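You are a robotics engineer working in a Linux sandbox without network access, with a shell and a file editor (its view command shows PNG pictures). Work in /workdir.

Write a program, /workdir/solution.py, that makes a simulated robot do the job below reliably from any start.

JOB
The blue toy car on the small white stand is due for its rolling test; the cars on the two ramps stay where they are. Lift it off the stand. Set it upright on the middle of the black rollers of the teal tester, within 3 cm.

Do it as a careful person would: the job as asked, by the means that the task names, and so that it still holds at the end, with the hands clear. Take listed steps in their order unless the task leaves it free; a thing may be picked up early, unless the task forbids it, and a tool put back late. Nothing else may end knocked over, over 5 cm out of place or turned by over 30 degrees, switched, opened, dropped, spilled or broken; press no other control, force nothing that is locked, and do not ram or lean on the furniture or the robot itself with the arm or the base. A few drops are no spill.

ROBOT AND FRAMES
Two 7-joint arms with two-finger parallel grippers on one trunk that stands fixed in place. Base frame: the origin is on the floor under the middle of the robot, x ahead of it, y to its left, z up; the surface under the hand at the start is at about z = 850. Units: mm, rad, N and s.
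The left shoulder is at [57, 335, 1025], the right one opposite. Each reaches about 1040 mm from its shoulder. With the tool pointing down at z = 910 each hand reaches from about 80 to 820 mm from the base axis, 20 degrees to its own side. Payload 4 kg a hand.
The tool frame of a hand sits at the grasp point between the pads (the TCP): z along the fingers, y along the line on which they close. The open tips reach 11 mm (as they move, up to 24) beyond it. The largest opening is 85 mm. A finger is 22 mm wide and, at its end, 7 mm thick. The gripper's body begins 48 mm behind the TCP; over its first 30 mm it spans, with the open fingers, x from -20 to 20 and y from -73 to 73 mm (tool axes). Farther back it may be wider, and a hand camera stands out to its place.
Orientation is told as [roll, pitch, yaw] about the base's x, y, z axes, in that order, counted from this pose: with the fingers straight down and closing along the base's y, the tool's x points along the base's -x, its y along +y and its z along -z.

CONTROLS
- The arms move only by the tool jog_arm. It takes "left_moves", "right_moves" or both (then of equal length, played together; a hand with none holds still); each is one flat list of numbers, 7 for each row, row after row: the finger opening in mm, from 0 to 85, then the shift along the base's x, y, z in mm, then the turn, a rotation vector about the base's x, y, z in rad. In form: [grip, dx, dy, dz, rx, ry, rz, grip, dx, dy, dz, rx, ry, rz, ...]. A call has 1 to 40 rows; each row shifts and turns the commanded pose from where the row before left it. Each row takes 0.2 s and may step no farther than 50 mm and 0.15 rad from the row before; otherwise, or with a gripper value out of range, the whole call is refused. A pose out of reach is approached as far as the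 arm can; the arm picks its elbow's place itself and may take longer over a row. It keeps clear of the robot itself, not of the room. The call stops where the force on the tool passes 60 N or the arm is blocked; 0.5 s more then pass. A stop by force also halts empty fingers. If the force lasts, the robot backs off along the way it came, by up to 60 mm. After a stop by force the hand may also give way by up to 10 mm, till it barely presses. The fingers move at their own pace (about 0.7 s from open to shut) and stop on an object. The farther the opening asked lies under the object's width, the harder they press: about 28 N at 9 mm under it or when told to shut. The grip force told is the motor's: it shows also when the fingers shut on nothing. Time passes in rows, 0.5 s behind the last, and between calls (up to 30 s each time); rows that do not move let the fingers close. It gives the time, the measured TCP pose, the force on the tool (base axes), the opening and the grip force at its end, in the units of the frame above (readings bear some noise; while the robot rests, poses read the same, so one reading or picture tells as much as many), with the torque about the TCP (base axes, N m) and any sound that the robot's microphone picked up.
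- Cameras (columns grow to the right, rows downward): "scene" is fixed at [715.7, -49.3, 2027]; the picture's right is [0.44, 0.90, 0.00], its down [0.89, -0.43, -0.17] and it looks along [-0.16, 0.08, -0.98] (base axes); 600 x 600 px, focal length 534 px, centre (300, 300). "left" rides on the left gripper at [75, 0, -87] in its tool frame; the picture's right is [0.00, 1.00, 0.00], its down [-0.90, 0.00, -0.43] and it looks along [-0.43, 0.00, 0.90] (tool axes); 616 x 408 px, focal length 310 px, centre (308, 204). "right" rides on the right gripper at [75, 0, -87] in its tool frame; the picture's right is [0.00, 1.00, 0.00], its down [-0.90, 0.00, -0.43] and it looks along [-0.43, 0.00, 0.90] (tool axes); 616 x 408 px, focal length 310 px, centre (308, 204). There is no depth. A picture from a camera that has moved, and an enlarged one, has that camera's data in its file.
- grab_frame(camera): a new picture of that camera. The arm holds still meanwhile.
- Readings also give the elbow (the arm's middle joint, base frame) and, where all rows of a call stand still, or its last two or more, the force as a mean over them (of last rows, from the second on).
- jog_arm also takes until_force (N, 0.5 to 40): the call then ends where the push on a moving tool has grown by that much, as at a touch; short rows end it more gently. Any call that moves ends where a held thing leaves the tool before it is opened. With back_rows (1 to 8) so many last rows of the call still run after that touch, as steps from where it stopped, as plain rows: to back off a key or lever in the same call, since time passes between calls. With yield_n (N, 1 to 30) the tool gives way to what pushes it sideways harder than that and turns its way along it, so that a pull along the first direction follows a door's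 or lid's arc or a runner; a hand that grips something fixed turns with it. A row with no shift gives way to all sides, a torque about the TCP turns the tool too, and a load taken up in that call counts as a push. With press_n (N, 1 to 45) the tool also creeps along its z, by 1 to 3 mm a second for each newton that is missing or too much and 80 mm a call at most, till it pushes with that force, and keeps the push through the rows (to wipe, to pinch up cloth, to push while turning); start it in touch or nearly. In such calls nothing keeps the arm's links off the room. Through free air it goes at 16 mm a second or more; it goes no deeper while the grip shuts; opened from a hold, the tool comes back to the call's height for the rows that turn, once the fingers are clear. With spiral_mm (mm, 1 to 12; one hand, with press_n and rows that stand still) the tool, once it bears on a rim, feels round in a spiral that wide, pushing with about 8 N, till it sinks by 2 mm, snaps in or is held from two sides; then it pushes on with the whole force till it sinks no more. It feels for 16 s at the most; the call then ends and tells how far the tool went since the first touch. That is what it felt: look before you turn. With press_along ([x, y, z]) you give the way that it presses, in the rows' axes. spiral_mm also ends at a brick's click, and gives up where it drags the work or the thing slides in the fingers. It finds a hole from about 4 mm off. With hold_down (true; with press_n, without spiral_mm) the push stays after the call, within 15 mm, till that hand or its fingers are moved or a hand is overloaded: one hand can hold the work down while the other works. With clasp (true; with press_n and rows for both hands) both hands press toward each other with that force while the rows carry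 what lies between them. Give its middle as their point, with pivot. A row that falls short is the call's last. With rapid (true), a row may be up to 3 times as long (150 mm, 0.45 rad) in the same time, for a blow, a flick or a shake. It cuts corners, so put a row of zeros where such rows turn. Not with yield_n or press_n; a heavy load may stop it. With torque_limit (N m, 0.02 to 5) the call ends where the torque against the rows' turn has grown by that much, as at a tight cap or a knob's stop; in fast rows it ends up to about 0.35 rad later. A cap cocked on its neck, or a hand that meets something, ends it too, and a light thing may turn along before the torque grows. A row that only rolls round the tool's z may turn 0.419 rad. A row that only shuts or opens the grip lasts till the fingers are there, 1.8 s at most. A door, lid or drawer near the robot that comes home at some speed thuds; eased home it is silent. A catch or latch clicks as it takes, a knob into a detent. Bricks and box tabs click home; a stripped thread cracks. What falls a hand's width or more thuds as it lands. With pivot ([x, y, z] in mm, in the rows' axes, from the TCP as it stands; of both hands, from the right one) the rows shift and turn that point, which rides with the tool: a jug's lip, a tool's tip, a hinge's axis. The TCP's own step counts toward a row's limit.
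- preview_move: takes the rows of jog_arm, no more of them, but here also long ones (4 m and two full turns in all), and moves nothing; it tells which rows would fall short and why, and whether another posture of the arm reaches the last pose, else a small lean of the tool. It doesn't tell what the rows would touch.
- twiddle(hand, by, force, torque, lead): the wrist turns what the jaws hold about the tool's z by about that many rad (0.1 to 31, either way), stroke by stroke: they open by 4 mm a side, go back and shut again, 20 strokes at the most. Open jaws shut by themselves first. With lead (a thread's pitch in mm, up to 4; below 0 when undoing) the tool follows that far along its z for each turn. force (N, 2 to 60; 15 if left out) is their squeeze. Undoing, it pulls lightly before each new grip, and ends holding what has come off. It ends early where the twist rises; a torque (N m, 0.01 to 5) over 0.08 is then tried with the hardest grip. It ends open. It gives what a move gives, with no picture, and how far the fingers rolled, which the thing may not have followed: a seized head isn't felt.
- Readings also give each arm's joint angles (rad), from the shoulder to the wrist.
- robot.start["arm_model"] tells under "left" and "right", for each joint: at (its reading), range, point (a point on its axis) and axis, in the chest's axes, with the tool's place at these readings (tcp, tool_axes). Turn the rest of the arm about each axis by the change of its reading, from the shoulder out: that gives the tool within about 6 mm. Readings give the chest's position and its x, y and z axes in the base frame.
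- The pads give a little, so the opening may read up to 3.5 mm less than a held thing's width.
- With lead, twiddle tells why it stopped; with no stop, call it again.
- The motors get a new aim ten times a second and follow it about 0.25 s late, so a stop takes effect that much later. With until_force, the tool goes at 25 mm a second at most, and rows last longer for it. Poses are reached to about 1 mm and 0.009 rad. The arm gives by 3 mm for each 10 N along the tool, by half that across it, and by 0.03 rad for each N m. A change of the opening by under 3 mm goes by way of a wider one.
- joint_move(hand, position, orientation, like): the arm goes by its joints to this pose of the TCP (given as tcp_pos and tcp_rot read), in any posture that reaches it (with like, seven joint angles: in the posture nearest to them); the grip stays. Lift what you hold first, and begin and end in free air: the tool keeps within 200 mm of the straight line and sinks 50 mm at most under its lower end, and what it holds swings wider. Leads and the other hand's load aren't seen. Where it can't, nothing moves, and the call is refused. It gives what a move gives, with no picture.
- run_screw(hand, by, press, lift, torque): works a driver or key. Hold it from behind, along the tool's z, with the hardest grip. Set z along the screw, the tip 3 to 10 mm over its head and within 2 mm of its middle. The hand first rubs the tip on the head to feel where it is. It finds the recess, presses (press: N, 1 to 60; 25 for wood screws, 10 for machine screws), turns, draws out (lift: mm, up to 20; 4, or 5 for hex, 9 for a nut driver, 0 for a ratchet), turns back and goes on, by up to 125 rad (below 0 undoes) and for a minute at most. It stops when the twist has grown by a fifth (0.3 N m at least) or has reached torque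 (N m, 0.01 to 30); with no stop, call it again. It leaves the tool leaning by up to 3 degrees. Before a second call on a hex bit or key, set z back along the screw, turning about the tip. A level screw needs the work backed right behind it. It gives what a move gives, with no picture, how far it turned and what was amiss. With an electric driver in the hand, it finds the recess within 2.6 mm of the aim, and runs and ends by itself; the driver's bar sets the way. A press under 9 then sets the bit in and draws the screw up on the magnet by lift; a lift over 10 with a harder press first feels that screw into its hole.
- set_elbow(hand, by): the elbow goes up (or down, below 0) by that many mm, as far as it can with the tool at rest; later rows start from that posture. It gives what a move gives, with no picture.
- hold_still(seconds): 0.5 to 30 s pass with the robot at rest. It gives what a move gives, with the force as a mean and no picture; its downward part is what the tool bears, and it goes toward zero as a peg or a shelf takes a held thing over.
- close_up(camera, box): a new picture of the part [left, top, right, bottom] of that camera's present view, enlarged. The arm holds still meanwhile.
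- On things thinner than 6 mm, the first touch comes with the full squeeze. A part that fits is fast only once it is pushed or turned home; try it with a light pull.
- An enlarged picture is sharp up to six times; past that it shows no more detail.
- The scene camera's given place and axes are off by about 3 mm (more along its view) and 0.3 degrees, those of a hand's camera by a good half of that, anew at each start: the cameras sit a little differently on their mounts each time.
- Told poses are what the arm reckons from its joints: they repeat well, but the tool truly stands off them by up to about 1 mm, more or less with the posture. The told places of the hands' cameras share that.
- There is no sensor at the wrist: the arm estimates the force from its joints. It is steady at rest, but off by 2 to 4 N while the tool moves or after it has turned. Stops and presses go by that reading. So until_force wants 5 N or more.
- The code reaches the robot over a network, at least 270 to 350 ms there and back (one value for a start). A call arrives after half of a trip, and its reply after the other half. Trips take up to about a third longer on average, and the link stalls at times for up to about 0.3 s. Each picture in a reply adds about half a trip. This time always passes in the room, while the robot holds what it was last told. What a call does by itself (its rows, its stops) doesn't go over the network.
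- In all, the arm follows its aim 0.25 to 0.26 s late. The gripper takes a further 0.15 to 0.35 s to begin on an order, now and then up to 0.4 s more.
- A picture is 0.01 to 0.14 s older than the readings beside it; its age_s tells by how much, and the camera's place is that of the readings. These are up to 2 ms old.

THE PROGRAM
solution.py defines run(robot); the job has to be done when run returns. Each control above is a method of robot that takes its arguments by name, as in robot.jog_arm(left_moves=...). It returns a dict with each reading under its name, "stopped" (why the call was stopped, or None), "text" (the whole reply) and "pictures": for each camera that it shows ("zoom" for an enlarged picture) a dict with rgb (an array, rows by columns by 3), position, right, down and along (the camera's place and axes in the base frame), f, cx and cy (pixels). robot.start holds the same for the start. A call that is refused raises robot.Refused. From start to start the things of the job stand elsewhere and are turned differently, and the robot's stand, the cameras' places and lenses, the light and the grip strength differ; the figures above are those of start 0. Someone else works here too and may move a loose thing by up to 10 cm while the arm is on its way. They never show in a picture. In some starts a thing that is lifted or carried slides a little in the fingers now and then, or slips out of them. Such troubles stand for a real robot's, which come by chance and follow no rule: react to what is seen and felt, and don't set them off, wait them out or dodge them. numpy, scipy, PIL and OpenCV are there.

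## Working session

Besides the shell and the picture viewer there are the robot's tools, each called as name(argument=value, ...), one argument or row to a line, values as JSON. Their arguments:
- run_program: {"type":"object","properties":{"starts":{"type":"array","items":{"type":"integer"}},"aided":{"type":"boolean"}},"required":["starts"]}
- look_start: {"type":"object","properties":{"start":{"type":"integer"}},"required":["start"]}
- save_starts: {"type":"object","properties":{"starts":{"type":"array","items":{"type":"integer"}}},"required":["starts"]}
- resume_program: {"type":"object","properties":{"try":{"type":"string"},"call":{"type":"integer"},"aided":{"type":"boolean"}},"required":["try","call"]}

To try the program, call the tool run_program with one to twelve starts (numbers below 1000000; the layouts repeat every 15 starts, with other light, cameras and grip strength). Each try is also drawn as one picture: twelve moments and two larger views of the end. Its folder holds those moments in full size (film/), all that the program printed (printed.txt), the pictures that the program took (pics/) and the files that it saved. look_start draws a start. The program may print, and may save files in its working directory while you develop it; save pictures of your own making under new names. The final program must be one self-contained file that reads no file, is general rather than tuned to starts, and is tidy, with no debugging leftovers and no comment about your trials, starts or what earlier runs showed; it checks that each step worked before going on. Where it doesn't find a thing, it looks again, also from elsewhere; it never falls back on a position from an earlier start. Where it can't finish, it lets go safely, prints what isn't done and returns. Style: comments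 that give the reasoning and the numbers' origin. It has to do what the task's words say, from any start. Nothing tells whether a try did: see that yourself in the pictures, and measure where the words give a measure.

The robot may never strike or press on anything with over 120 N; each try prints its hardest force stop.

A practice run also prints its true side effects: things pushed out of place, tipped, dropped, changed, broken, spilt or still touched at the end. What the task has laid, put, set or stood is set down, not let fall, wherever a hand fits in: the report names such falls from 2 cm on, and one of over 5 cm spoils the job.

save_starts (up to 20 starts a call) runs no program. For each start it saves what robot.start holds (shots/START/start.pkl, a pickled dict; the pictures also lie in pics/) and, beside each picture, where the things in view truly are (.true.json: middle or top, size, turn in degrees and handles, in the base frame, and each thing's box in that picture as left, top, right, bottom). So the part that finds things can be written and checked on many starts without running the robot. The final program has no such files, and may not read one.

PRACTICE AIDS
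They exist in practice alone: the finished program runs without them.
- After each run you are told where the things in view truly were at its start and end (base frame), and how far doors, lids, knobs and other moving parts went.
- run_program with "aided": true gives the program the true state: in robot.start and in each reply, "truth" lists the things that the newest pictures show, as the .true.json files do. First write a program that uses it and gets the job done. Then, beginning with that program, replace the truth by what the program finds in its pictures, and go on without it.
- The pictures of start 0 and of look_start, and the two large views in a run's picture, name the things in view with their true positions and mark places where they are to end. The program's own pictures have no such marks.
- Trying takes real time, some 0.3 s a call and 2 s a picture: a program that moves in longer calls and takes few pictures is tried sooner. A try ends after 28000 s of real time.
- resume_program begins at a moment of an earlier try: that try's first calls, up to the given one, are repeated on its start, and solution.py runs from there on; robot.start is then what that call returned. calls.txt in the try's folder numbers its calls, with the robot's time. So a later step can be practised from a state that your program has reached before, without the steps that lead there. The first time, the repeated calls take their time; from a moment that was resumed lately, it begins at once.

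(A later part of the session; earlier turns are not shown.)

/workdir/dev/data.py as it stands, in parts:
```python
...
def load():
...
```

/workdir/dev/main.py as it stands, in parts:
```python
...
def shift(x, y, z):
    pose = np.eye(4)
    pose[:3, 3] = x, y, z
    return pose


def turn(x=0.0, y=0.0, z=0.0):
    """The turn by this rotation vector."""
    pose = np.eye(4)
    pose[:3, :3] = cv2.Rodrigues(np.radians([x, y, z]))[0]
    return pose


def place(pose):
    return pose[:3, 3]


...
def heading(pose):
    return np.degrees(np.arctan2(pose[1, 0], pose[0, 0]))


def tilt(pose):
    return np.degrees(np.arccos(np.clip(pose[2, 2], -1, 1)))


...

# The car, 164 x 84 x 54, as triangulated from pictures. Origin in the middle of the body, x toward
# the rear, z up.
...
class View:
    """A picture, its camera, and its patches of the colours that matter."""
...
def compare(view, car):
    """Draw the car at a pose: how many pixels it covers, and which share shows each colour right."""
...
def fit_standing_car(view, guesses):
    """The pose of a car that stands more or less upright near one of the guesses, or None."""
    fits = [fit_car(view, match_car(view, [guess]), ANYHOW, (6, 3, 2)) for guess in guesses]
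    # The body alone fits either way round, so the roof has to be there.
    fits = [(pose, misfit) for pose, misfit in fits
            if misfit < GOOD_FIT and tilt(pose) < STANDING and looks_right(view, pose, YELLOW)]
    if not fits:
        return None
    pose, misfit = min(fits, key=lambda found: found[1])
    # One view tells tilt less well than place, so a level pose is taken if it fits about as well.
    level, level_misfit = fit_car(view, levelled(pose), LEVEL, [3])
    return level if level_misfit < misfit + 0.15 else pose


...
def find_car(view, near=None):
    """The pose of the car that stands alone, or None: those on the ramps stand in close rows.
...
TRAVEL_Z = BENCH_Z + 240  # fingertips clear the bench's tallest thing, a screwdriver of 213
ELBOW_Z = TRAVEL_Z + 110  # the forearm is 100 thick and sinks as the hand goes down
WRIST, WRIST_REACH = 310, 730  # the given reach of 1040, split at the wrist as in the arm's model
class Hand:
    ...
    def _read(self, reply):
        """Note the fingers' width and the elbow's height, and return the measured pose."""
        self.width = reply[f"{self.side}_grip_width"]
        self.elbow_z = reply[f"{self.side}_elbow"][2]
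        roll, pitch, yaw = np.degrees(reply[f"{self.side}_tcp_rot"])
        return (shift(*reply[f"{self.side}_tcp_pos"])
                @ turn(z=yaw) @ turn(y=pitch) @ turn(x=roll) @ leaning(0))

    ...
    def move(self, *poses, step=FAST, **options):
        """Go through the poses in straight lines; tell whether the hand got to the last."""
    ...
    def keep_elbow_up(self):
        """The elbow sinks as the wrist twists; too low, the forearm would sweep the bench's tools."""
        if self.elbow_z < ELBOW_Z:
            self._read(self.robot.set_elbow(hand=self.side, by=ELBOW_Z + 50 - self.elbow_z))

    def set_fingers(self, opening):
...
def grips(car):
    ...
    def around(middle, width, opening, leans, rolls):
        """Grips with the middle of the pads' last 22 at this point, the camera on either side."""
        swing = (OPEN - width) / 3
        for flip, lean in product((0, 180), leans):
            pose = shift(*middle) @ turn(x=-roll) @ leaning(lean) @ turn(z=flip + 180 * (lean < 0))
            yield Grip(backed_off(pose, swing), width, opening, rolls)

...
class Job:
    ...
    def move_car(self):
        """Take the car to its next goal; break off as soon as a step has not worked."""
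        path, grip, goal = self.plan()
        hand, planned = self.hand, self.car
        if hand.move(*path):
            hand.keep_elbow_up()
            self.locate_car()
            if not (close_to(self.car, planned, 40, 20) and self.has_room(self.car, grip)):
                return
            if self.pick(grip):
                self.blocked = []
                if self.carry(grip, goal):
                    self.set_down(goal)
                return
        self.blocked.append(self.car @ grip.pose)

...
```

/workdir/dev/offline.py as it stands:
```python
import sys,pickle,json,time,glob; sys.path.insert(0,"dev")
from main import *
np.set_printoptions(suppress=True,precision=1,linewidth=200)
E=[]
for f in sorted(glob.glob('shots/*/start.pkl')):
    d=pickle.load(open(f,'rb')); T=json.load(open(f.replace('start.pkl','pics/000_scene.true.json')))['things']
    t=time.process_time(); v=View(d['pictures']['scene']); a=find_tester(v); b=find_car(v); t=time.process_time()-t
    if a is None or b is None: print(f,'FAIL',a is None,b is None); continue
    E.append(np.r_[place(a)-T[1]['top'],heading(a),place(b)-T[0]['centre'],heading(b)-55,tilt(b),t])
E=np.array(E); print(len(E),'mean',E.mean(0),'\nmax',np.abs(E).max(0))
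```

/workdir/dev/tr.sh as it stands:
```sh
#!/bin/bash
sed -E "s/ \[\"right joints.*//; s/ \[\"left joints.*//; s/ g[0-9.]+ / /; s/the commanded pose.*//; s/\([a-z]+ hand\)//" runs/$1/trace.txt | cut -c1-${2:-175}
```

run_program(
  starts=[31,44,45,46,47,48],
)

```text
start 31: the program ran to its end; ended at 59 s after 37 calls; force stops 0; side effects: none; picture: runs/018_start31/film.png
truly, at the start (base frame, mm): toy car middle [587.0, 192.0, 915.0], turned -35.0 degrees; tester rollers top [785.0, -115.0, 899.0], turned -90.0 degrees; bonnet screw middle [568.0, 165.0, 923.0], turned -35.0 degrees; front right wheel middle [529.0, 173.0, 897.0], turned to 0.0 degrees (shut 0.0, open 360.0); car roof middle [597.0, 206.0, 941.0], turned -35.0 degrees; direction switch middle [616.0, -265.0, 1039.0], slid to -5.0 (shut -5.0, open 5.0); roof screw middle [601.0, 212.0, 942.0], turned -35.0 degrees; front left wheel middle [589.0, 131.0, 897.0], turned to 0.0 degrees (shut 0.0, open 360.0); rear right wheel middle [586.0, 255.0, 897.0], turned to 0.0 degrees (shut 0.0, open 360.0); cordless screwdriver middle [635.0, -265.0, 975.0], turned -90.0 degrees; rear left wheel middle [646.0, 213.0, 897.0], turned to 0.0 degrees (shut 0.0, open 360.0); spare screw middle [520.0, -226.0, 858.0], turned 10.0 degrees; spare screw middle [530.0, -238.0, 859.0], turned -55.0 degrees; spare screw middle [539.0, -225.0, 858.0], turned -70.0 degrees; parts tray middle [532.0, -250.0, 862.0], turned -92.0 degrees; spare screw middle [530.0, -256.0, 858.0], turned -130.0 degrees
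truly, at the end (base frame, mm): toy car middle [785.0, -115.0, 934.0], turned -90.0 degrees; bonnet screw middle [752.0, -115.0, 942.0], turned -90.0 degrees; car roof middle [803.0, -115.0, 961.0], turned -90.0 degrees; roof screw middle [809.0, -115.0, 961.0], turned -90.0 degrees; front right wheel middle [736.0, -78.0, 916.0], turned to 8.1 degrees (shut 0.0, open 360.0); front left wheel middle [736.0, -151.0, 916.0], turned to 6.1 degrees (shut 0.0, open 360.0); direction switch middle [616.0, -265.0, 1039.0], slid to -5.0 (shut -5.0, open 5.0); first test roller middle [722.0, -115.0, 894.0], turned to -0.0 degrees (shut 0.0, open 360.0); second test roller middle [749.0, -115.0, 894.0], turned to 0.0 degrees (shut 0.0, open 360.0); cordless screwdriver middle [635.0, -265.0, 975.0], turned -90.0 degrees; start button middle [619.0, -85.0, 887.0], slid to -0.0 (shut 0.0, open 3.0); stop button middle [619.0, -145.0, 887.0], slid to -0.0 (shut 0.0, open 3.0); rear right wheel middle [836.0, -78.0, 916.0], turned to 11.6 degrees (shut 0.0, open 360.0); third test roller middle [822.0, -115.0, 894.0], turned to -0.0 degrees (shut 0.0, open 360.0); fourth test roller middle [849.0, -115.0, 894.0], turned to 0.0 degrees (shut 0.0, open 360.0); car roof middle [560.0, -107.0, 853.0], turned -80.0 degrees
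truly, parts that move: front right wheel turns from 0 (shut) to 360 (open) degrees: 0 at the start, -0.3 to 8.1 on the way, 8.1 at the end; direction switch slides from -5 (shut) to 5 (open) mm: -5 at the start, -5 to -5 on the way, -5 at the end; front left wheel turns from 0 (shut) to 360 (open) degrees: 0 at the start, 0 to 6.1 on the way, 6.1 at the end; rear right wheel turns from 0 (shut) to 360 (open) degrees: 0 at the start, -0.7 to 11.6 on the way, 11.6 at the end; rear left wheel turns from 0 (shut) to 360 (open) degrees: 0 at the start, 0 to 0.3 on the way, 0.3 at the end; stop button slides from 0 (shut) to 3 (open) mm: -0 at the start, -0 to -0 on the way, -0 at the end; start button slides from 0 (shut) to 3 (open) mm: -0 at the start, -0 to -0 on the way, -0 at the end; first test roller turns from 0 (shut) to 360 (open) degrees: 0 at the start, 0 to 0 on the way, -0 at the end
The car is not on the rollers yet; going on from where it is now.
Done: the car stands on the rollers, 5 mm from their middle.

start 44: the program ran to its end; ended at 39 s after 21 calls; force stops 0; side effects: none; picture: runs/018_start44/film.png
truly, at the start (base frame, mm): toy car middle [637.0, 142.0, 915.0], turned -35.0 degrees; tester rollers top [835.0, -165.0, 899.0], turned -90.0 degrees; direction switch middle [665.0, -315.0, 1039.0], slid to -5.0 (shut -5.0, open 5.0); car roof middle [548.0, -36.0, 853.0], turned -80.0 degrees; spare screw middle [570.0, -276.0, 858.0], turned 10.0 degrees; start button middle [669.0, -135.0, 887.0], slid to -0.0 (shut 0.0, open 3.0); cordless screwdriver middle [685.0, -315.0, 975.0], turned -90.0 degrees; spare screw middle [589.0, -275.0, 858.0], turned -70.0 degrees; spare screw middle [580.0, -288.0, 859.0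], turned -55.0 degrees; stop button middle [669.0, -195.0, 887.0], slid to -0.0 (shut 0.0, open 3.0); parts tray middle [582.0, -300.0, 862.0], turned -92.0 degrees; spare screw middle [594.0, -288.0, 858.0], turned 15.0 degrees; spare screw middle [580.0, -306.0, 858.0], turned -130.0 degrees; front right wheel middle [579.0, 123.0, 897.0], turned to 0.0 degrees (shut 0.0, open 360.0); bonnet screw middle [618.0, 115.0, 923.0], turned -35.0 degrees; front left wheel middle [639.0, 81.0, 897.0], turned to 0.0 degrees (shut 0.0, open 360.0)
truly, at the end (base frame, mm): toy car middle [835.0, -165.0, 934.0], turned -90.0 degrees; tester rollers top [835.0, -165.0, 899.0], turned -90.0 degrees; bonnet screw middle [802.0, -165.0, 942.0], turned -90.0 degrees; car roof middle [852.0, -165.0, 961.0], turned -90.0 degrees; roof screw middle [859.0, -165.0, 961.0], turned -90.0 degrees; front right wheel middle [786.0, -129.0, 916.0], turned to 9.7 degrees (shut 0.0, open 360.0); front left wheel middle [786.0, -202.0, 916.0], turned to 8.5 degrees (shut 0.0, open 360.0); direction switch middle [665.0, -315.0, 1039.0], slid to -5.0 (shut -5.0, open 5.0); first test roller middle [772.0, -165.0, 894.0], turned to -0.1 degrees (shut 0.0, open 360.0); second test roller middle [799.0, -165.0, 894.0], turned to 0.0 degrees (shut 0.0, open 360.0); cordless screwdriver middle [685.0, -315.0, 975.0], turned -90.0 degrees; start button middle [669.0, -135.0, 887.0], slid to -0.0 (shut 0.0, open 3.0); stop button middle [669.0, -195.0, 887.0], slid to -0.0 (shut 0.0, open 3.0); rear right wheel middle [886.0, -129.0, 916.0], turned to 4.9 degrees (shut 0.0, open 360.0); third test roller middle [872.0, -165.0, 894.0], turned to -0.1 degrees (shut 0.0, open 360.0); fourth test roller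 middle [899.0, -165.0, 894.0], turned to 0.0 degrees (shut 0.0, open 360.0)
truly, parts that move: direction switch slides from -5 (shut) to 5 (open) mm: -5 at the start, -5 to -5 on the way, -5 at the end; start button slides from 0 (shut) to 3 (open) mm: -0 at the start, -0 to -0 on the way, -0 at the end; stop button slides from 0 (shut) to 3 (open) mm: -0 at the start, -0 to -0 on the way, -0 at the end; front right wheel turns from 0 (shut) to 360 (open) degrees: 0 at the start, 0 to 9.7 on the way, 9.7 at the end; front left wheel turns from 0 (shut) to 360 (open) degrees: 0 at the start, 0 to 8.5 on the way, 8.5 at the end; first test roller turns from 0 (shut) to 360 (open) degrees: 0 at the start, -0.1 to 0 on the way, -0.1 at the end; second test roller turns from 0 (shut) to 360 (open) degrees: 0 at the start, 0 to 0 on the way, 0 at the end; third test roller turns from 0 (shut) to 360 (open) degrees: 0 at the start, -0.1 to 0 on the way, -0.1 at the end
Done: the car stands on the rollers, 3 mm from their middle.

start 45: the program ran to its end; ended at 36 s after 20 calls; force stops 0; side effects: none; picture: runs/018_start45/film.png
truly, at the start (base frame, mm): toy car middle [637.0, 92.0, 915.0], turned -35.0 degrees; tester rollers top [835.0, -215.0, 899.0], turned -90.0 degrees; front right wheel middle [579.0, 73.0, 897.0], turned to 0.0 degrees (shut 0.0, open 360.0); car roof middle [647.0, 106.0, 941.0], turned -35.0 degrees; bonnet screw middle [618.0, 65.0, 923.0], turned -35.0 degrees; roof screw middle [651.0, 112.0, 942.0], turned -35.0 degrees; rear right wheel middle [636.0, 155.0, 897.0], turned to 0.0 degrees (shut 0.0, open 360.0); front left wheel middle [639.0, 31.0, 897.0], turned to 0.0 degrees (shut 0.0, open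 360.0); rear left wheel middle [696.0, 113.0, 897.0], turned to 0.0 degrees (shut 0.0, open 360.0); car roof middle [521.0, -85.0, 853.0], turned -80.0 degrees; direction switch middle [666.0, -365.0, 1039.0], slid to -5.0 (shut -5.0, open 5.0)
truly, at the end (base frame, mm): toy car middle [835.0, -215.0, 934.0], turned -90.0 degrees; bonnet screw middle [802.0, -215.0, 942.0], turned -90.0 degrees; car roof middle [853.0, -215.0, 961.0], turned -90.0 degrees; roof screw middle [859.0, -215.0, 961.0], turned -90.0 degrees; front right wheel middle [786.0, -179.0, 916.0], turned to 17.9 degrees (shut 0.0, open 360.0); front left wheel middle [786.0, -252.0, 916.0], turned to 17.6 degrees (shut 0.0, open 360.0); first test roller middle [772.0, -215.0, 894.0], turned to -0.1 degrees (shut 0.0, open 360.0); second test roller middle [799.0, -215.0, 894.0], turned to -0.0 degrees (shut 0.0, open 360.0); cordless screwdriver middle [685.0, -365.0, 975.0], turned -90.0 degrees; start button middle [669.0, -185.0, 887.0], slid to -0.0 (shut 0.0, open 3.0); stop button middle [669.0, -245.0, 887.0], slid to -0.0 (shut 0.0, open 3.0); rear right wheel middle [886.0, -179.0, 916.0], turned to 10.0 degrees (shut 0.0, open 360.0); third test roller middle [872.0, -215.0, 894.0], turned to -0.0 degrees (shut 0.0, open 360.0); fourth test roller middle [899.0, -215.0, 894.0], turned to -0.0 degrees (shut 0.0, open 360.0); parts tray middle [582.0, -350.0, 862.0], turned -92.0 degrees; charging dock cord middle [883.0, -392.0, 855.0]
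truly, parts that move: front right wheel turns from 0 (shut) to 360 (open) degrees: 0 at the start, 0 to 17.9 on the way, 17.9 at the end; rear right wheel turns from 0 (shut) to 360 (open) degrees: 0 at the start, -0.6 to 10 on the way, 10 at the end; front left wheel turns from 0 (shut) to 360 (open) degrees: 0 at the start, 0 to 17.6 on the way, 17.6 at the end; rear left wheel turns from 0 (shut) to 360 (open) degrees: 0 at the start, 0 to 12.9 on the way, 12.9 at the end; direction switch slides from -5 (shut) to 5 (open) mm: -5 at the start, -5 to -5 on the way, -5 at the end; stop button slides from 0 (shut) to 3 (open) mm: -0 at the start, -0 to -0 on the way, -0 at the end; start button slides from 0 (shut) to 3 (open) mm: -0 at the start, -0 to -0 on the way, -0 at the end; first test roller turns from 0 (shut) to 360 (open) degrees: 0 at the start, -0.1 to 0 on the way, -0.1 at the end
Done: the car stands on the rollers, 4 mm from their middle.

start 46: the program ran to its end; ended at 37 s after 20 calls; force stops 0; side effects: none; picture: runs/018_start46/film.png
truly, at the start (base frame, mm): toy car middle [587.0, 192.0, 915.0], turned -35.0 degrees; tester rollers top [785.0, -115.0, 899.0], turned -90.0 degrees; car roof middle [597.0, 206.0, 941.0], turned -35.0 degrees; front right wheel middle [529.0, 173.0, 897.0], turned to 0.0 degrees (shut 0.0, open 360.0); bonnet screw middle [568.0, 165.0, 923.0], turned -35.0 degrees; roof screw middle [601.0, 212.0, 942.0], turned -35.0 degrees; rear right wheel middle [586.0, 255.0, 897.0], turned to 0.0 degrees (shut 0.0, open 360.0); front left wheel middle [589.0, 131.0, 897.0], turned to 0.0 degrees (shut 0.0, open 360.0); direction switch middle [615.0, -265.0, 1039.0], slid to -5.0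 (shut -5.0, open 5.0); rear left wheel middle [646.0, 213.0, 897.0], turned to 0.0 degrees (shut 0.0, open 360.0); cordless screwdriver middle [635.0, -265.0, 975.0], turned -90.0 degrees; car roof middle [560.0, -108.0, 853.0], turned -80.0 degrees; parts tray middle [532.0, -250.0, 862.0], turned -92.0 degrees; spare screw middle [530.0, -256.0, 858.0], turned -130.0 degrees; stop button middle [619.0, -145.0, 887.0], slid to -0.0 (shut 0.0, open 3.0); start button middle [619.0, -85.0, 887.0], slid to -0.0 (shut 0.0, open 3.0)
truly, at the end (base frame, mm): toy car middle [785.0, -115.0, 934.0], turned -90.0 degrees; bonnet screw middle [752.0, -115.0, 942.0], turned -90.0 degrees; car roof middle [802.0, -115.0, 961.0], turned -90.0 degrees; roof screw middle [809.0, -115.0, 961.0], turned -90.0 degrees; front left wheel middle [736.0, -152.0, 916.0], turned to 7.5 degrees (shut 0.0, open 360.0); front right wheel middle [736.0, -78.0, 916.0], turned to 8.6 degrees (shut 0.0, open 360.0); direction switch middle [615.0, -265.0, 1039.0], slid to -5.0 (shut -5.0, open 5.0); first test roller middle [722.0, -115.0, 894.0], turned to -0.0 degrees (shut 0.0, open 360.0); cordless screwdriver middle [635.0, -265.0, 975.0], turned -90.0 degrees; second test roller middle [749.0, -115.0, 894.0], turned to 0.0 degrees (shut 0.0, open 360.0); stop button middle [619.0, -145.0, 887.0], slid to -0.0 (shut 0.0, open 3.0); start button middle [619.0, -85.0, 887.0], slid to -0.0 (shut 0.0, open 3.0); rear right wheel middle [836.0, -79.0, 916.0], turned to 7.6 degrees (shut 0.0, open 360.0); third test roller middle [822.0, -115.0, 894.0], turned to -0.0 degrees (shut 0.0, open 360.0); fourth test roller middle [849.0, -115.0, 894.0], turned to 0.0 degrees (shut 0.0, open 360.0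); car roof middle [560.0, -108.0, 853.0], turned -80.0 degrees
truly, parts that move: front right wheel turns from 0 (shut) to 360 (open) degrees: 0 at the start, 0 to 8.6 on the way, 8.6 at the end; rear right wheel turns from 0 (shut) to 360 (open) degrees: 0 at the start, 0 to 7.6 on the way, 7.6 at the end; front left wheel turns from 0 (shut) to 360 (open) degrees: 0 at the start, -0.2 to 7.5 on the way, 7.5 at the end; direction switch slides from -5 (shut) to 5 (open) mm: -5 at the start, -5 to -5 on the way, -5 at the end; rear left wheel turns from 0 (shut) to 360 (open) degrees: 0 at the start, 0 to 7.6 on the way, 7.6 at the end; stop button slides from 0 (shut) to 3 (open) mm: -0 at the start, -0 to -0 on the way, -0 at the end; start button slides from 0 (shut) to 3 (open) mm: -0 at the start, -0 to -0 on the way, -0 at the end; first test roller turns from 0 (shut) to 360 (open) degrees: 0 at the start, 0 to 0 on the way, -0 at the end
Done: the car stands on the rollers, 3 mm from their middle.

start 47: the program ran to its end; ended at 38 s after 20 calls; force stops 0; side effects: none; picture: runs/018_start47/film.png
truly, at the start (base frame, mm): toy car middle [587.0, 142.0, 915.0], turned -35.0 degrees; tester rollers top [785.0, -165.0, 899.0], turned -90.0 degrees; car roof middle [597.0, 156.0, 941.0], turned -35.0 degrees; bonnet screw middle [568.0, 115.0, 923.0], turned -35.0 degrees; roof screw middle [601.0, 162.0, 942.0], turned -35.0 degrees; front right wheel middle [529.0, 123.0, 897.0], turned to 0.0 degrees (shut 0.0, open 360.0); rear right wheel middle [586.0, 205.0, 897.0], turned to 0.0 degrees (shut 0.0, open 360.0); front left wheel middle [589.0, 81.0, 897.0], turned to 0.0 degrees (shut 0.0, open 360.0); rear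 left wheel middle [646.0, 163.0, 897.0], turned to 0.0 degrees (shut 0.0, open 360.0); car roof middle [473.0, -36.0, 853.0], turned -80.0 degrees; direction switch middle [615.0, -315.0, 1039.0], slid to -5.0 (shut -5.0, open 5.0); cordless screwdriver middle [635.0, -315.0, 975.0], turned -90.0 degrees; spare screw middle [530.0, -288.0, 859.0], turned -55.0 degrees; spare screw middle [539.0, -275.0, 858.0], turned -70.0 degrees; parts tray middle [532.0, -300.0, 862.0], turned -92.0 degrees; spare screw middle [530.0, -306.0, 858.0], turned -130.0 degrees
truly, at the end (base frame, mm): toy car middle [785.0, -165.0, 934.0], turned -90.0 degrees; bonnet screw middle [752.0, -165.0, 942.0], turned -90.0 degrees; car roof middle [802.0, -165.0, 961.0], turned -90.0 degrees; roof screw middle [809.0, -165.0, 961.0], turned -90.0 degrees; front right wheel middle [736.0, -128.0, 916.0], turned to 7.4 degrees (shut 0.0, open 360.0); front left wheel middle [736.0, -202.0, 916.0], turned to 8.1 degrees (shut 0.0, open 360.0); first test roller middle [722.0, -165.0, 894.0], turned to -0.0 degrees (shut 0.0, open 360.0); second test roller middle [749.0, -165.0, 894.0], turned to -0.0 degrees (shut 0.0, open 360.0); cordless screwdriver middle [635.0, -315.0, 975.0], turned -90.0 degrees; start button middle [619.0, -135.0, 887.0], slid to -0.0 (shut 0.0, open 3.0); stop button middle [619.0, -195.0, 887.0], slid to -0.0 (shut 0.0, open 3.0); rear right wheel middle [836.0, -128.0, 916.0], turned to 7.6 degrees (shut 0.0, open 360.0); third test roller middle [822.0, -165.0, 894.0], turned to -0.1 degrees (shut 0.0, open 360.0); fourth test roller middle [849.0, -165.0, 894.0], turned to 0.0 degrees (shut 0.0, open 360.0); parts tray middle [532.0, -300.0, 862.0], turned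 -92.0 degrees; charging dock cord middle [833.0, -342.0, 855.0]
truly, parts that move: front right wheel turns from 0 (shut) to 360 (open) degrees: 0 at the start, 0 to 7.4 on the way, 7.4 at the end; rear right wheel turns from 0 (shut) to 360 (open) degrees: 0 at the start, 0 to 7.6 on the way, 7.6 at the end; front left wheel turns from 0 (shut) to 360 (open) degrees: 0 at the start, 0 to 8.1 on the way, 8.1 at the end; rear left wheel turns from 0 (shut) to 360 (open) degrees: 0 at the start, 0 to 6.6 on the way, 6.6 at the end; direction switch slides from -5 (shut) to 5 (open) mm: -5 at the start, -5 to -5 on the way, -5 at the end; stop button slides from 0 (shut) to 3 (open) mm: -0 at the start, -0 to -0 on the way, -0 at the end; start button slides from 0 (shut) to 3 (open) mm: -0 at the start, -0 to -0 on the way, -0 at the end; first test roller turns from 0 (shut) to 360 (open) degrees: 0 at the start, 0 to 0 on the way, -0 at the end
Done: the car stands on the rollers, 3 mm from their middle.

start 48: the program ran to its end; ended at 61 s after 36 calls; force stops 0; side effects: none; picture: runs/018_start48/film.png
truly, at the start (base frame, mm): toy car middle [637.0, 142.0, 915.0], turned -35.0 degrees; tester rollers top [835.0, -165.0, 899.0], turned -90.0 degrees; front right wheel middle [579.0, 123.0, 897.0], turned to 0.0 degrees (shut 0.0, open 360.0); direction switch middle [666.0, -315.0, 1039.0], slid to -5.0 (shut -5.0, open 5.0); car roof middle [647.0, 156.0, 941.0], turned -35.0 degrees; roof screw middle [651.0, 162.0, 942.0], turned -35.0 degrees; rear right wheel middle [636.0, 205.0, 897.0], turned to 0.0 degrees (shut 0.0, open 360.0); spare screw middle [580.0, -288.0, 859.0], turned -55.0 degrees; front left wheel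 middle [639.0, 81.0, 897.0], turned to 0.0 degrees (shut 0.0, open 360.0); parts tray middle [582.0, -300.0, 862.0], turned -92.0 degrees; spare screw middle [580.0, -306.0, 858.0], turned -130.0 degrees; cordless screwdriver middle [685.0, -315.0, 975.0], turned -90.0 degrees; spare screw middle [594.0, -288.0, 858.0], turned 15.0 degrees; car roof middle [610.0, -66.0, 853.0], turned -80.0 degrees; stop button middle [669.0, -195.0, 887.0], slid to -0.0 (shut 0.0, open 3.0); start button middle [669.0, -135.0, 887.0], slid to -0.0 (shut 0.0, open 3.0)
truly, at the end (base frame, mm): toy car middle [835.0, -167.0, 934.0], turned -90.0 degrees; bonnet screw middle [802.0, -167.0, 942.0], turned -90.0 degrees; car roof middle [853.0, -167.0, 961.0], turned -90.0 degrees; roof screw middle [859.0, -167.0, 961.0], turned -90.0 degrees; front right wheel middle [786.0, -130.0, 916.0], turned to 13.3 degrees (shut 0.0, open 360.0); front left wheel middle [786.0, -203.0, 916.0], turned to 11.8 degrees (shut 0.0, open 360.0); direction switch middle [666.0, -315.0, 1039.0], slid to -5.0 (shut -5.0, open 5.0); first test roller middle [772.0, -165.0, 894.0], turned to -0.0 degrees (shut 0.0, open 360.0); cordless screwdriver middle [685.0, -315.0, 975.0], turned -90.0 degrees; second test roller middle [799.0, -165.0, 894.0], turned to -0.0 degrees (shut 0.0, open 360.0); stop button middle [669.0, -195.0, 887.0], slid to -0.0 (shut 0.0, open 3.0); rear right wheel middle [886.0, -130.0, 916.0], turned to 9.8 degrees (shut 0.0, open 360.0); third test roller middle [872.0, -165.0, 894.0], turned to -0.0 degrees (shut 0.0, open 360.0); fourth test roller middle [899.0, -165.0, 894.0], turned to -0.0 degrees (shut 0.0, open 360.0); car roof middle [610.0, -66.0, 853.0], turned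 -80.0 degrees; spare screw middle [594.0, -288.0, 858.0], turned 15.0 degrees
truly, parts that move: front right wheel turns from 0 (shut) to 360 (open) degrees: 0 at the start, 0 to 13.3 on the way, 13.3 at the end; direction switch slides from -5 (shut) to 5 (open) mm: -5 at the start, -5 to -5 on the way, -5 at the end; rear right wheel turns from 0 (shut) to 360 (open) degrees: 0 at the start, 0 to 9.8 on the way, 9.8 at the end; front left wheel turns from 0 (shut) to 360 (open) degrees: 0 at the start, 0 to 11.8 on the way, 11.8 at the end; stop button slides from 0 (shut) to 3 (open) mm: -0 at the start, -0 to -0 on the way, -0 at the end; start button slides from 0 (shut) to 3 (open) mm: -0 at the start, -0 to -0 on the way, -0 at the end; first test roller turns from 0 (shut) to 360 (open) degrees: 0 at the start, 0 to 0 on the way, -0 at the end; second test roller turns from 0 (shut) to 360 (open) degrees: 0 at the start, 0 to 0 on the way, -0 at the end
The car is not on the rollers yet; going on from where it is now.
Done: the car stands on the rollers, 3 mm from their middle.
```

```bash
cd /workdir && export OMP_NUM_THREADS=1; cat > /tmp/t.py <<'E'
import sys,json; sys.path.insert(0,'dev')
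from fall import *
for f in sorted(glob.glob('shots/*/start.pkl')):
    d=pickle.load(open(f,'rb')); v=View(d['pictures']['scene']); b=find_car(v)
    if abs(heading(b)-55)>3:
        T=json.load(open(f.replace('start.pkl','pics/000_scene.true.json')))['things']; T=shift(*T[0]['centre'])@turn(z=55)
        o=main.fit_car
        def fc(view,g,s,m):
            p,mis=o(view,g,s,m); print(f,place(inv(T)@g),round(heading(g)),'->',place(inv(T)@p),round(heading(p)),round(tilt(p)),mis.round(2),(100*compare(v,g)[1]).round(),(100*compare(v,p)[1]).round()); return p,mis
        main.fit_car=fc; find_car(v); main.fit_car=o
E
python /tmp/t.py; dev/tr.sh 018_start48 150 | sed -n '14,50p'; dev/tr.sh 018_start31 150 | grep "locate\|PLAN\|stopped"
```

```text
shots/17/start.pkl [ -4.9   1.  -15. ] 55 -> [-3.5  0.8 -9.5] 55 1 0.47 [ 0. 67. 19.  0.] [ 0. 66. 19.  0.]
shots/17/start.pkl [ 24.7   0.7 -15. ] -125 -> [19.2  0.9 22.8] -126 41 0.39 [ 0. 50. 17.  0.] [ 0. 66. 19.  0.]
shots/17/start.pkl [19.2  0.9 22.8] -126 -> [ 1.6  0.7 -4.4] -125 0 4.31 [ 0. 51. 10.  0.] [ 0. 54.  6.  0.]
  locate_held_car:  [637.3, 141.6, 970.8] h55.4 t0.5 held [-4.   0.3 -4.6]
17 28.0 r [726.2, 3.0, 966.4] [0.002, -0.527, 0.537] F[0.9, -0.5, -0.9] w0.0 e1283 q[0.1, 0.9, -0.9, 1.1, 0.9, 0.9, 2.7] ['stopped in row 9 : the held
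18 30.5 r [651.1, -38.5, 1113.7] [0.003, -0.527, 0.539] F[-0.5, 0.9, -2.5] w0.0 e1362 q[-0.1, 0.7, -1.0, 1.1, 0.7, 1.1, 2.8] 
19 32.5 r [651.4, -38.9, 1113.2] [0.003, -0.527, 0.539] F[-0.7, 0.6, -2.3] w84.8 e1362 q[-0.1, 0.7, -1.0, 1.1, 0.7, 1.1, 2.8] 
  locate_car:  [697.9, 82.4, 900.2] h45.9 t28.7
  PLAN right w81 z[ 0.5   0.   -0.87] x[-0.87  0.   -0.5 ] legs4 goal [836.2, -167.9, 934.2] h-0.1 t0.1
22 36.7 r [685.4, -26.9, 1023.7] [0.565, -0.473, 0.527] F[-0.4, 1.6, -1.6] w84.8 e1144 q[-0.2, 1.3, -1.8, 0.9, 1.0, 1.4, 3.0] 
23 38.0 r ELB [686.2, -27.4, 1023.7] [0.565, -0.473, 0.527] F[0.6, 0.5, -0.8] w84.8 e1159 q[-0.2, 1.3, -1.7, 0.9, 0.9, 1.3, 3.1] 
  locate_car:  [696.5, 82.3, 901.8] h47.2 t29.7
25 41.0 r [693.3, 51.9, 934.4] [0.579, -0.433, 0.544] F[1.9, 0.5, -1.0] w84.8 e1103 q[-0.1, 1.4, -1.7, 0.8, 1.0, 1.2, 3.1] 
  locate_car:  [697.0, 83.2, 901.4] h46.6 t29.2
27 45.2 r [695.2, 85.6, 897.4] [0.569, -0.448, 0.539] F[0.3, 0.2, -1.0] w84.8 e1085 q[-0.0, 1.4, -1.6, 0.8, 1.1, 1.2, 3.0] 
28 47.1 r [695.2, 85.2, 897.5] [0.578, -0.452, 0.536] F[-0.3, 1.8, -1.1] w81.3 e1083 q[-0.0, 1.4, -1.6, 0.8, 1.0, 1.2, 3.0] 
29 48.9 r [695.3, 85.5, 982.0] [0.578, -0.452, 0.538] F[-0.3, 1.0, -2.3] w81.3 e1131 q[0.0, 1.3, -1.7, 0.7, 1.0, 1.3, 3.1] 
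  locate_held_car:  [697.2, 84.3, 986.6] h47.8 t29.5 held [-3.3  0.7 -3.8]
31 53.2 r [835.6, -167.3, 965.5] [-0.009, -0.562, 0.007] F[-1.8, 1.1, -4.1] w81.3 e1207 q[-0.1, 1.1, -1.2, 0.9, 1.4, 1.2, 2.4] 
  locate_held_car:  [836.6, -168.8, 969.5] h0.6 t0.9 held [-2.9 -0.1 -2.9]
33 56.7 r [835.2, -166.7, 930.4] [0.01, -0.552, -0.017] F[0.5, 1.0, 0.9] w81.3 e1195 q[-0.1, 1.2, -1.2, 0.9, 1.4, 1.2, 2.3] ["stopped in row 9 : the f
34 58.1 r [835.3, -166.8, 930.5] [0.01, -0.553, -0.017] F[0.8, -0.4, 0.9] w85.3 e1195 q[-0.1, 1.2, -1.2, 0.9, 1.4, 1.2, 2.3] 
35 60.5 r [746.2, -167.4, 1075.1] [0.009, -0.553, -0.017] F[1.3, 0.5, 1.1] w85.3 e1293 q[-0.2, 0.9, -1.3, 1.1, 1.3, 1.3, 2.3] 
  locate_car:  [833.8, -168.5, 935.4] h-0.5 t0.1
  PLAN right w81 z[ 0.5   0.   -0.87] x[-0.87  0.   -0.5 ] legs4 goal [785.8, -115.1, 931.1] h-0.2 t0.1
  locate_car:  [586.6, 192.9, 913.6] h54.9 t0.1
  locate_car:  [586.5, 192.1, 914.4] h54.9 t0.0
  locate_held_car:  [586.6, 192.8, 966.3] h55.3 t1.4 held [-3.5  0.5 -2.4]
15 27.3 r [734.4, -37.0, 962.8] [-0.003, -0.541, 0.241] F[1.8, 0.3, -1.0] w0.0 e1316 q[0.2, 0.8, -0.6, 1.2, 0.8, 0.8, 2.5] ['stopped in row 14 : the h
  locate_car:  [685.0, 44.1, 881.9] h27.7 t0.0
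  PLAN right w81 z[ 0.5   0.   -0.87] x[-0.87  0.   -0.5 ] legs1 goal [785.8, -115.1, 931.1] h-0.2 t0.1
  locate_car:  [684.9, 43.6, 882.7] h27.7 t0.1
  locate_car:  [684.3, 43.0, 884.4] h27.9 t0.0
  locate_held_car:  [684.4, 42.8, 967.0] h27.8 t0.5 held [-3.4 -0.4 -4.2]
  locate_held_car:  [785.3, -115.3, 966.1] h-0.3 t0.1 held [-3.1 -0.3 -4.2]
34 54.5 r [785.1, -113.9, 929.3] [-0.005, -0.532, -0.002] F[-0.3, 0.5, 0.8] w81.2 e1283 q[0.1, 0.9, -0.6, 1.1, 0.9, 0.9, 2.3] ["stopped in row 9 : the
  locate_car:  [781.2, -114.2, 935.7] h-0.4 t2.3
```

```bash
cd /workdir && export OMP_NUM_THREADS=1; python - <<'E'
s=open('dev/main.py').read()
s=s.replace('''    pose, misfit = min(fits, key=lambda found: found[1])
    # One view tells tilt less well than place, so a level pose is taken if it fits about as well.
''','''    # One view tells tilt less well than place, so a more level pose wins if it fits about as well.
    pose, misfit = min(fits, key=lambda found: found[1] + tilt(found[0]) / 30)
''')
s=s.replace('''        """The elbow sinks as the wrist twists; too low, the forearm would sweep the bench's tools."""
        if self.elbow_z < ELBOW_Z:
            self._read(self.robot.set_elbow(hand=self.side, by=ELBOW_Z + 50 - self.elbow_z))
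''','''        """Raise a low elbow; tell whether it is up, which a much twisted wrist does not allow."""
        if self.elbow_z < ELBOW_Z:
            self._read(self.robot.set_elbow(hand=self.side, by=ELBOW_Z + 50 - self.elbow_z))
        return self.elbow_z >= ELBOW_Z
''')
s=s.replace("ELBOW_Z = TRAVEL_Z + 110  # the forearm is 100 thick and sinks as the hand goes down","ELBOW_Z = TRAVEL_Z + 100  # so does the forearm, 100 thick, which sinks by 70 as the hand goes in")
s=s.replace('''        if hand.move(*path):
            hand.keep_elbow_up()
''','''        if hand.move(*path) and hand.keep_elbow_up():
''')
s=s.replace("for flip, lean in product((0, 180), leans):","for lean, flip in product(leans, (0, 180)):")
open('dev/main.py','w').write(s)
E
python dev/offline.py; for r in runs/018*; do grep -o " e1[0-9]* " $r/trace.txt | sort | head -1; grep -m1 PLAN $r/trace.txt | cut -c1-80; done; cat dev/main.py dev/trace.py > solution.py
```

```text
20 mean [ 0.5 -2.1 -2.3 -0.1 -1.  -1.1 -3.4 -0.2  0.1  0.5] 
max [ 9.3  8.7 11.8  0.7  9.6  7.7 16.3  0.8  2.3  0.7]
 e1270 
  PLAN right w81 z[ 0.5   0.   -0.87] x[-0.87  0.   -0.5 ] legs4 goal [785.8, -1
 e1243 
  PLAN right w81 z[ 0.5   0.   -0.87] x[-0.87  0.   -0.5 ] legs4 goal [835.8, -1
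 e1243 
  PLAN right w81 z[ 0.5   0.   -0.87] x[-0.87  0.   -0.5 ] legs4 goal [837.2, -2
 e1272 
  PLAN right w81 z[ 0.5   0.   -0.87] x[-0.87  0.   -0.5 ] legs4 goal [786.5, -1
 e1283 
  PLAN right w81 z[ 0.5   0.   -0.87] x[-0.87  0.   -0.5 ] legs4 goal [784.6, -1
 e1083 
  PLAN right w81 z[ 0.5   0.   -0.87] x[-0.87  0.   -0.5 ] legs4 goal [836.2, -1
```

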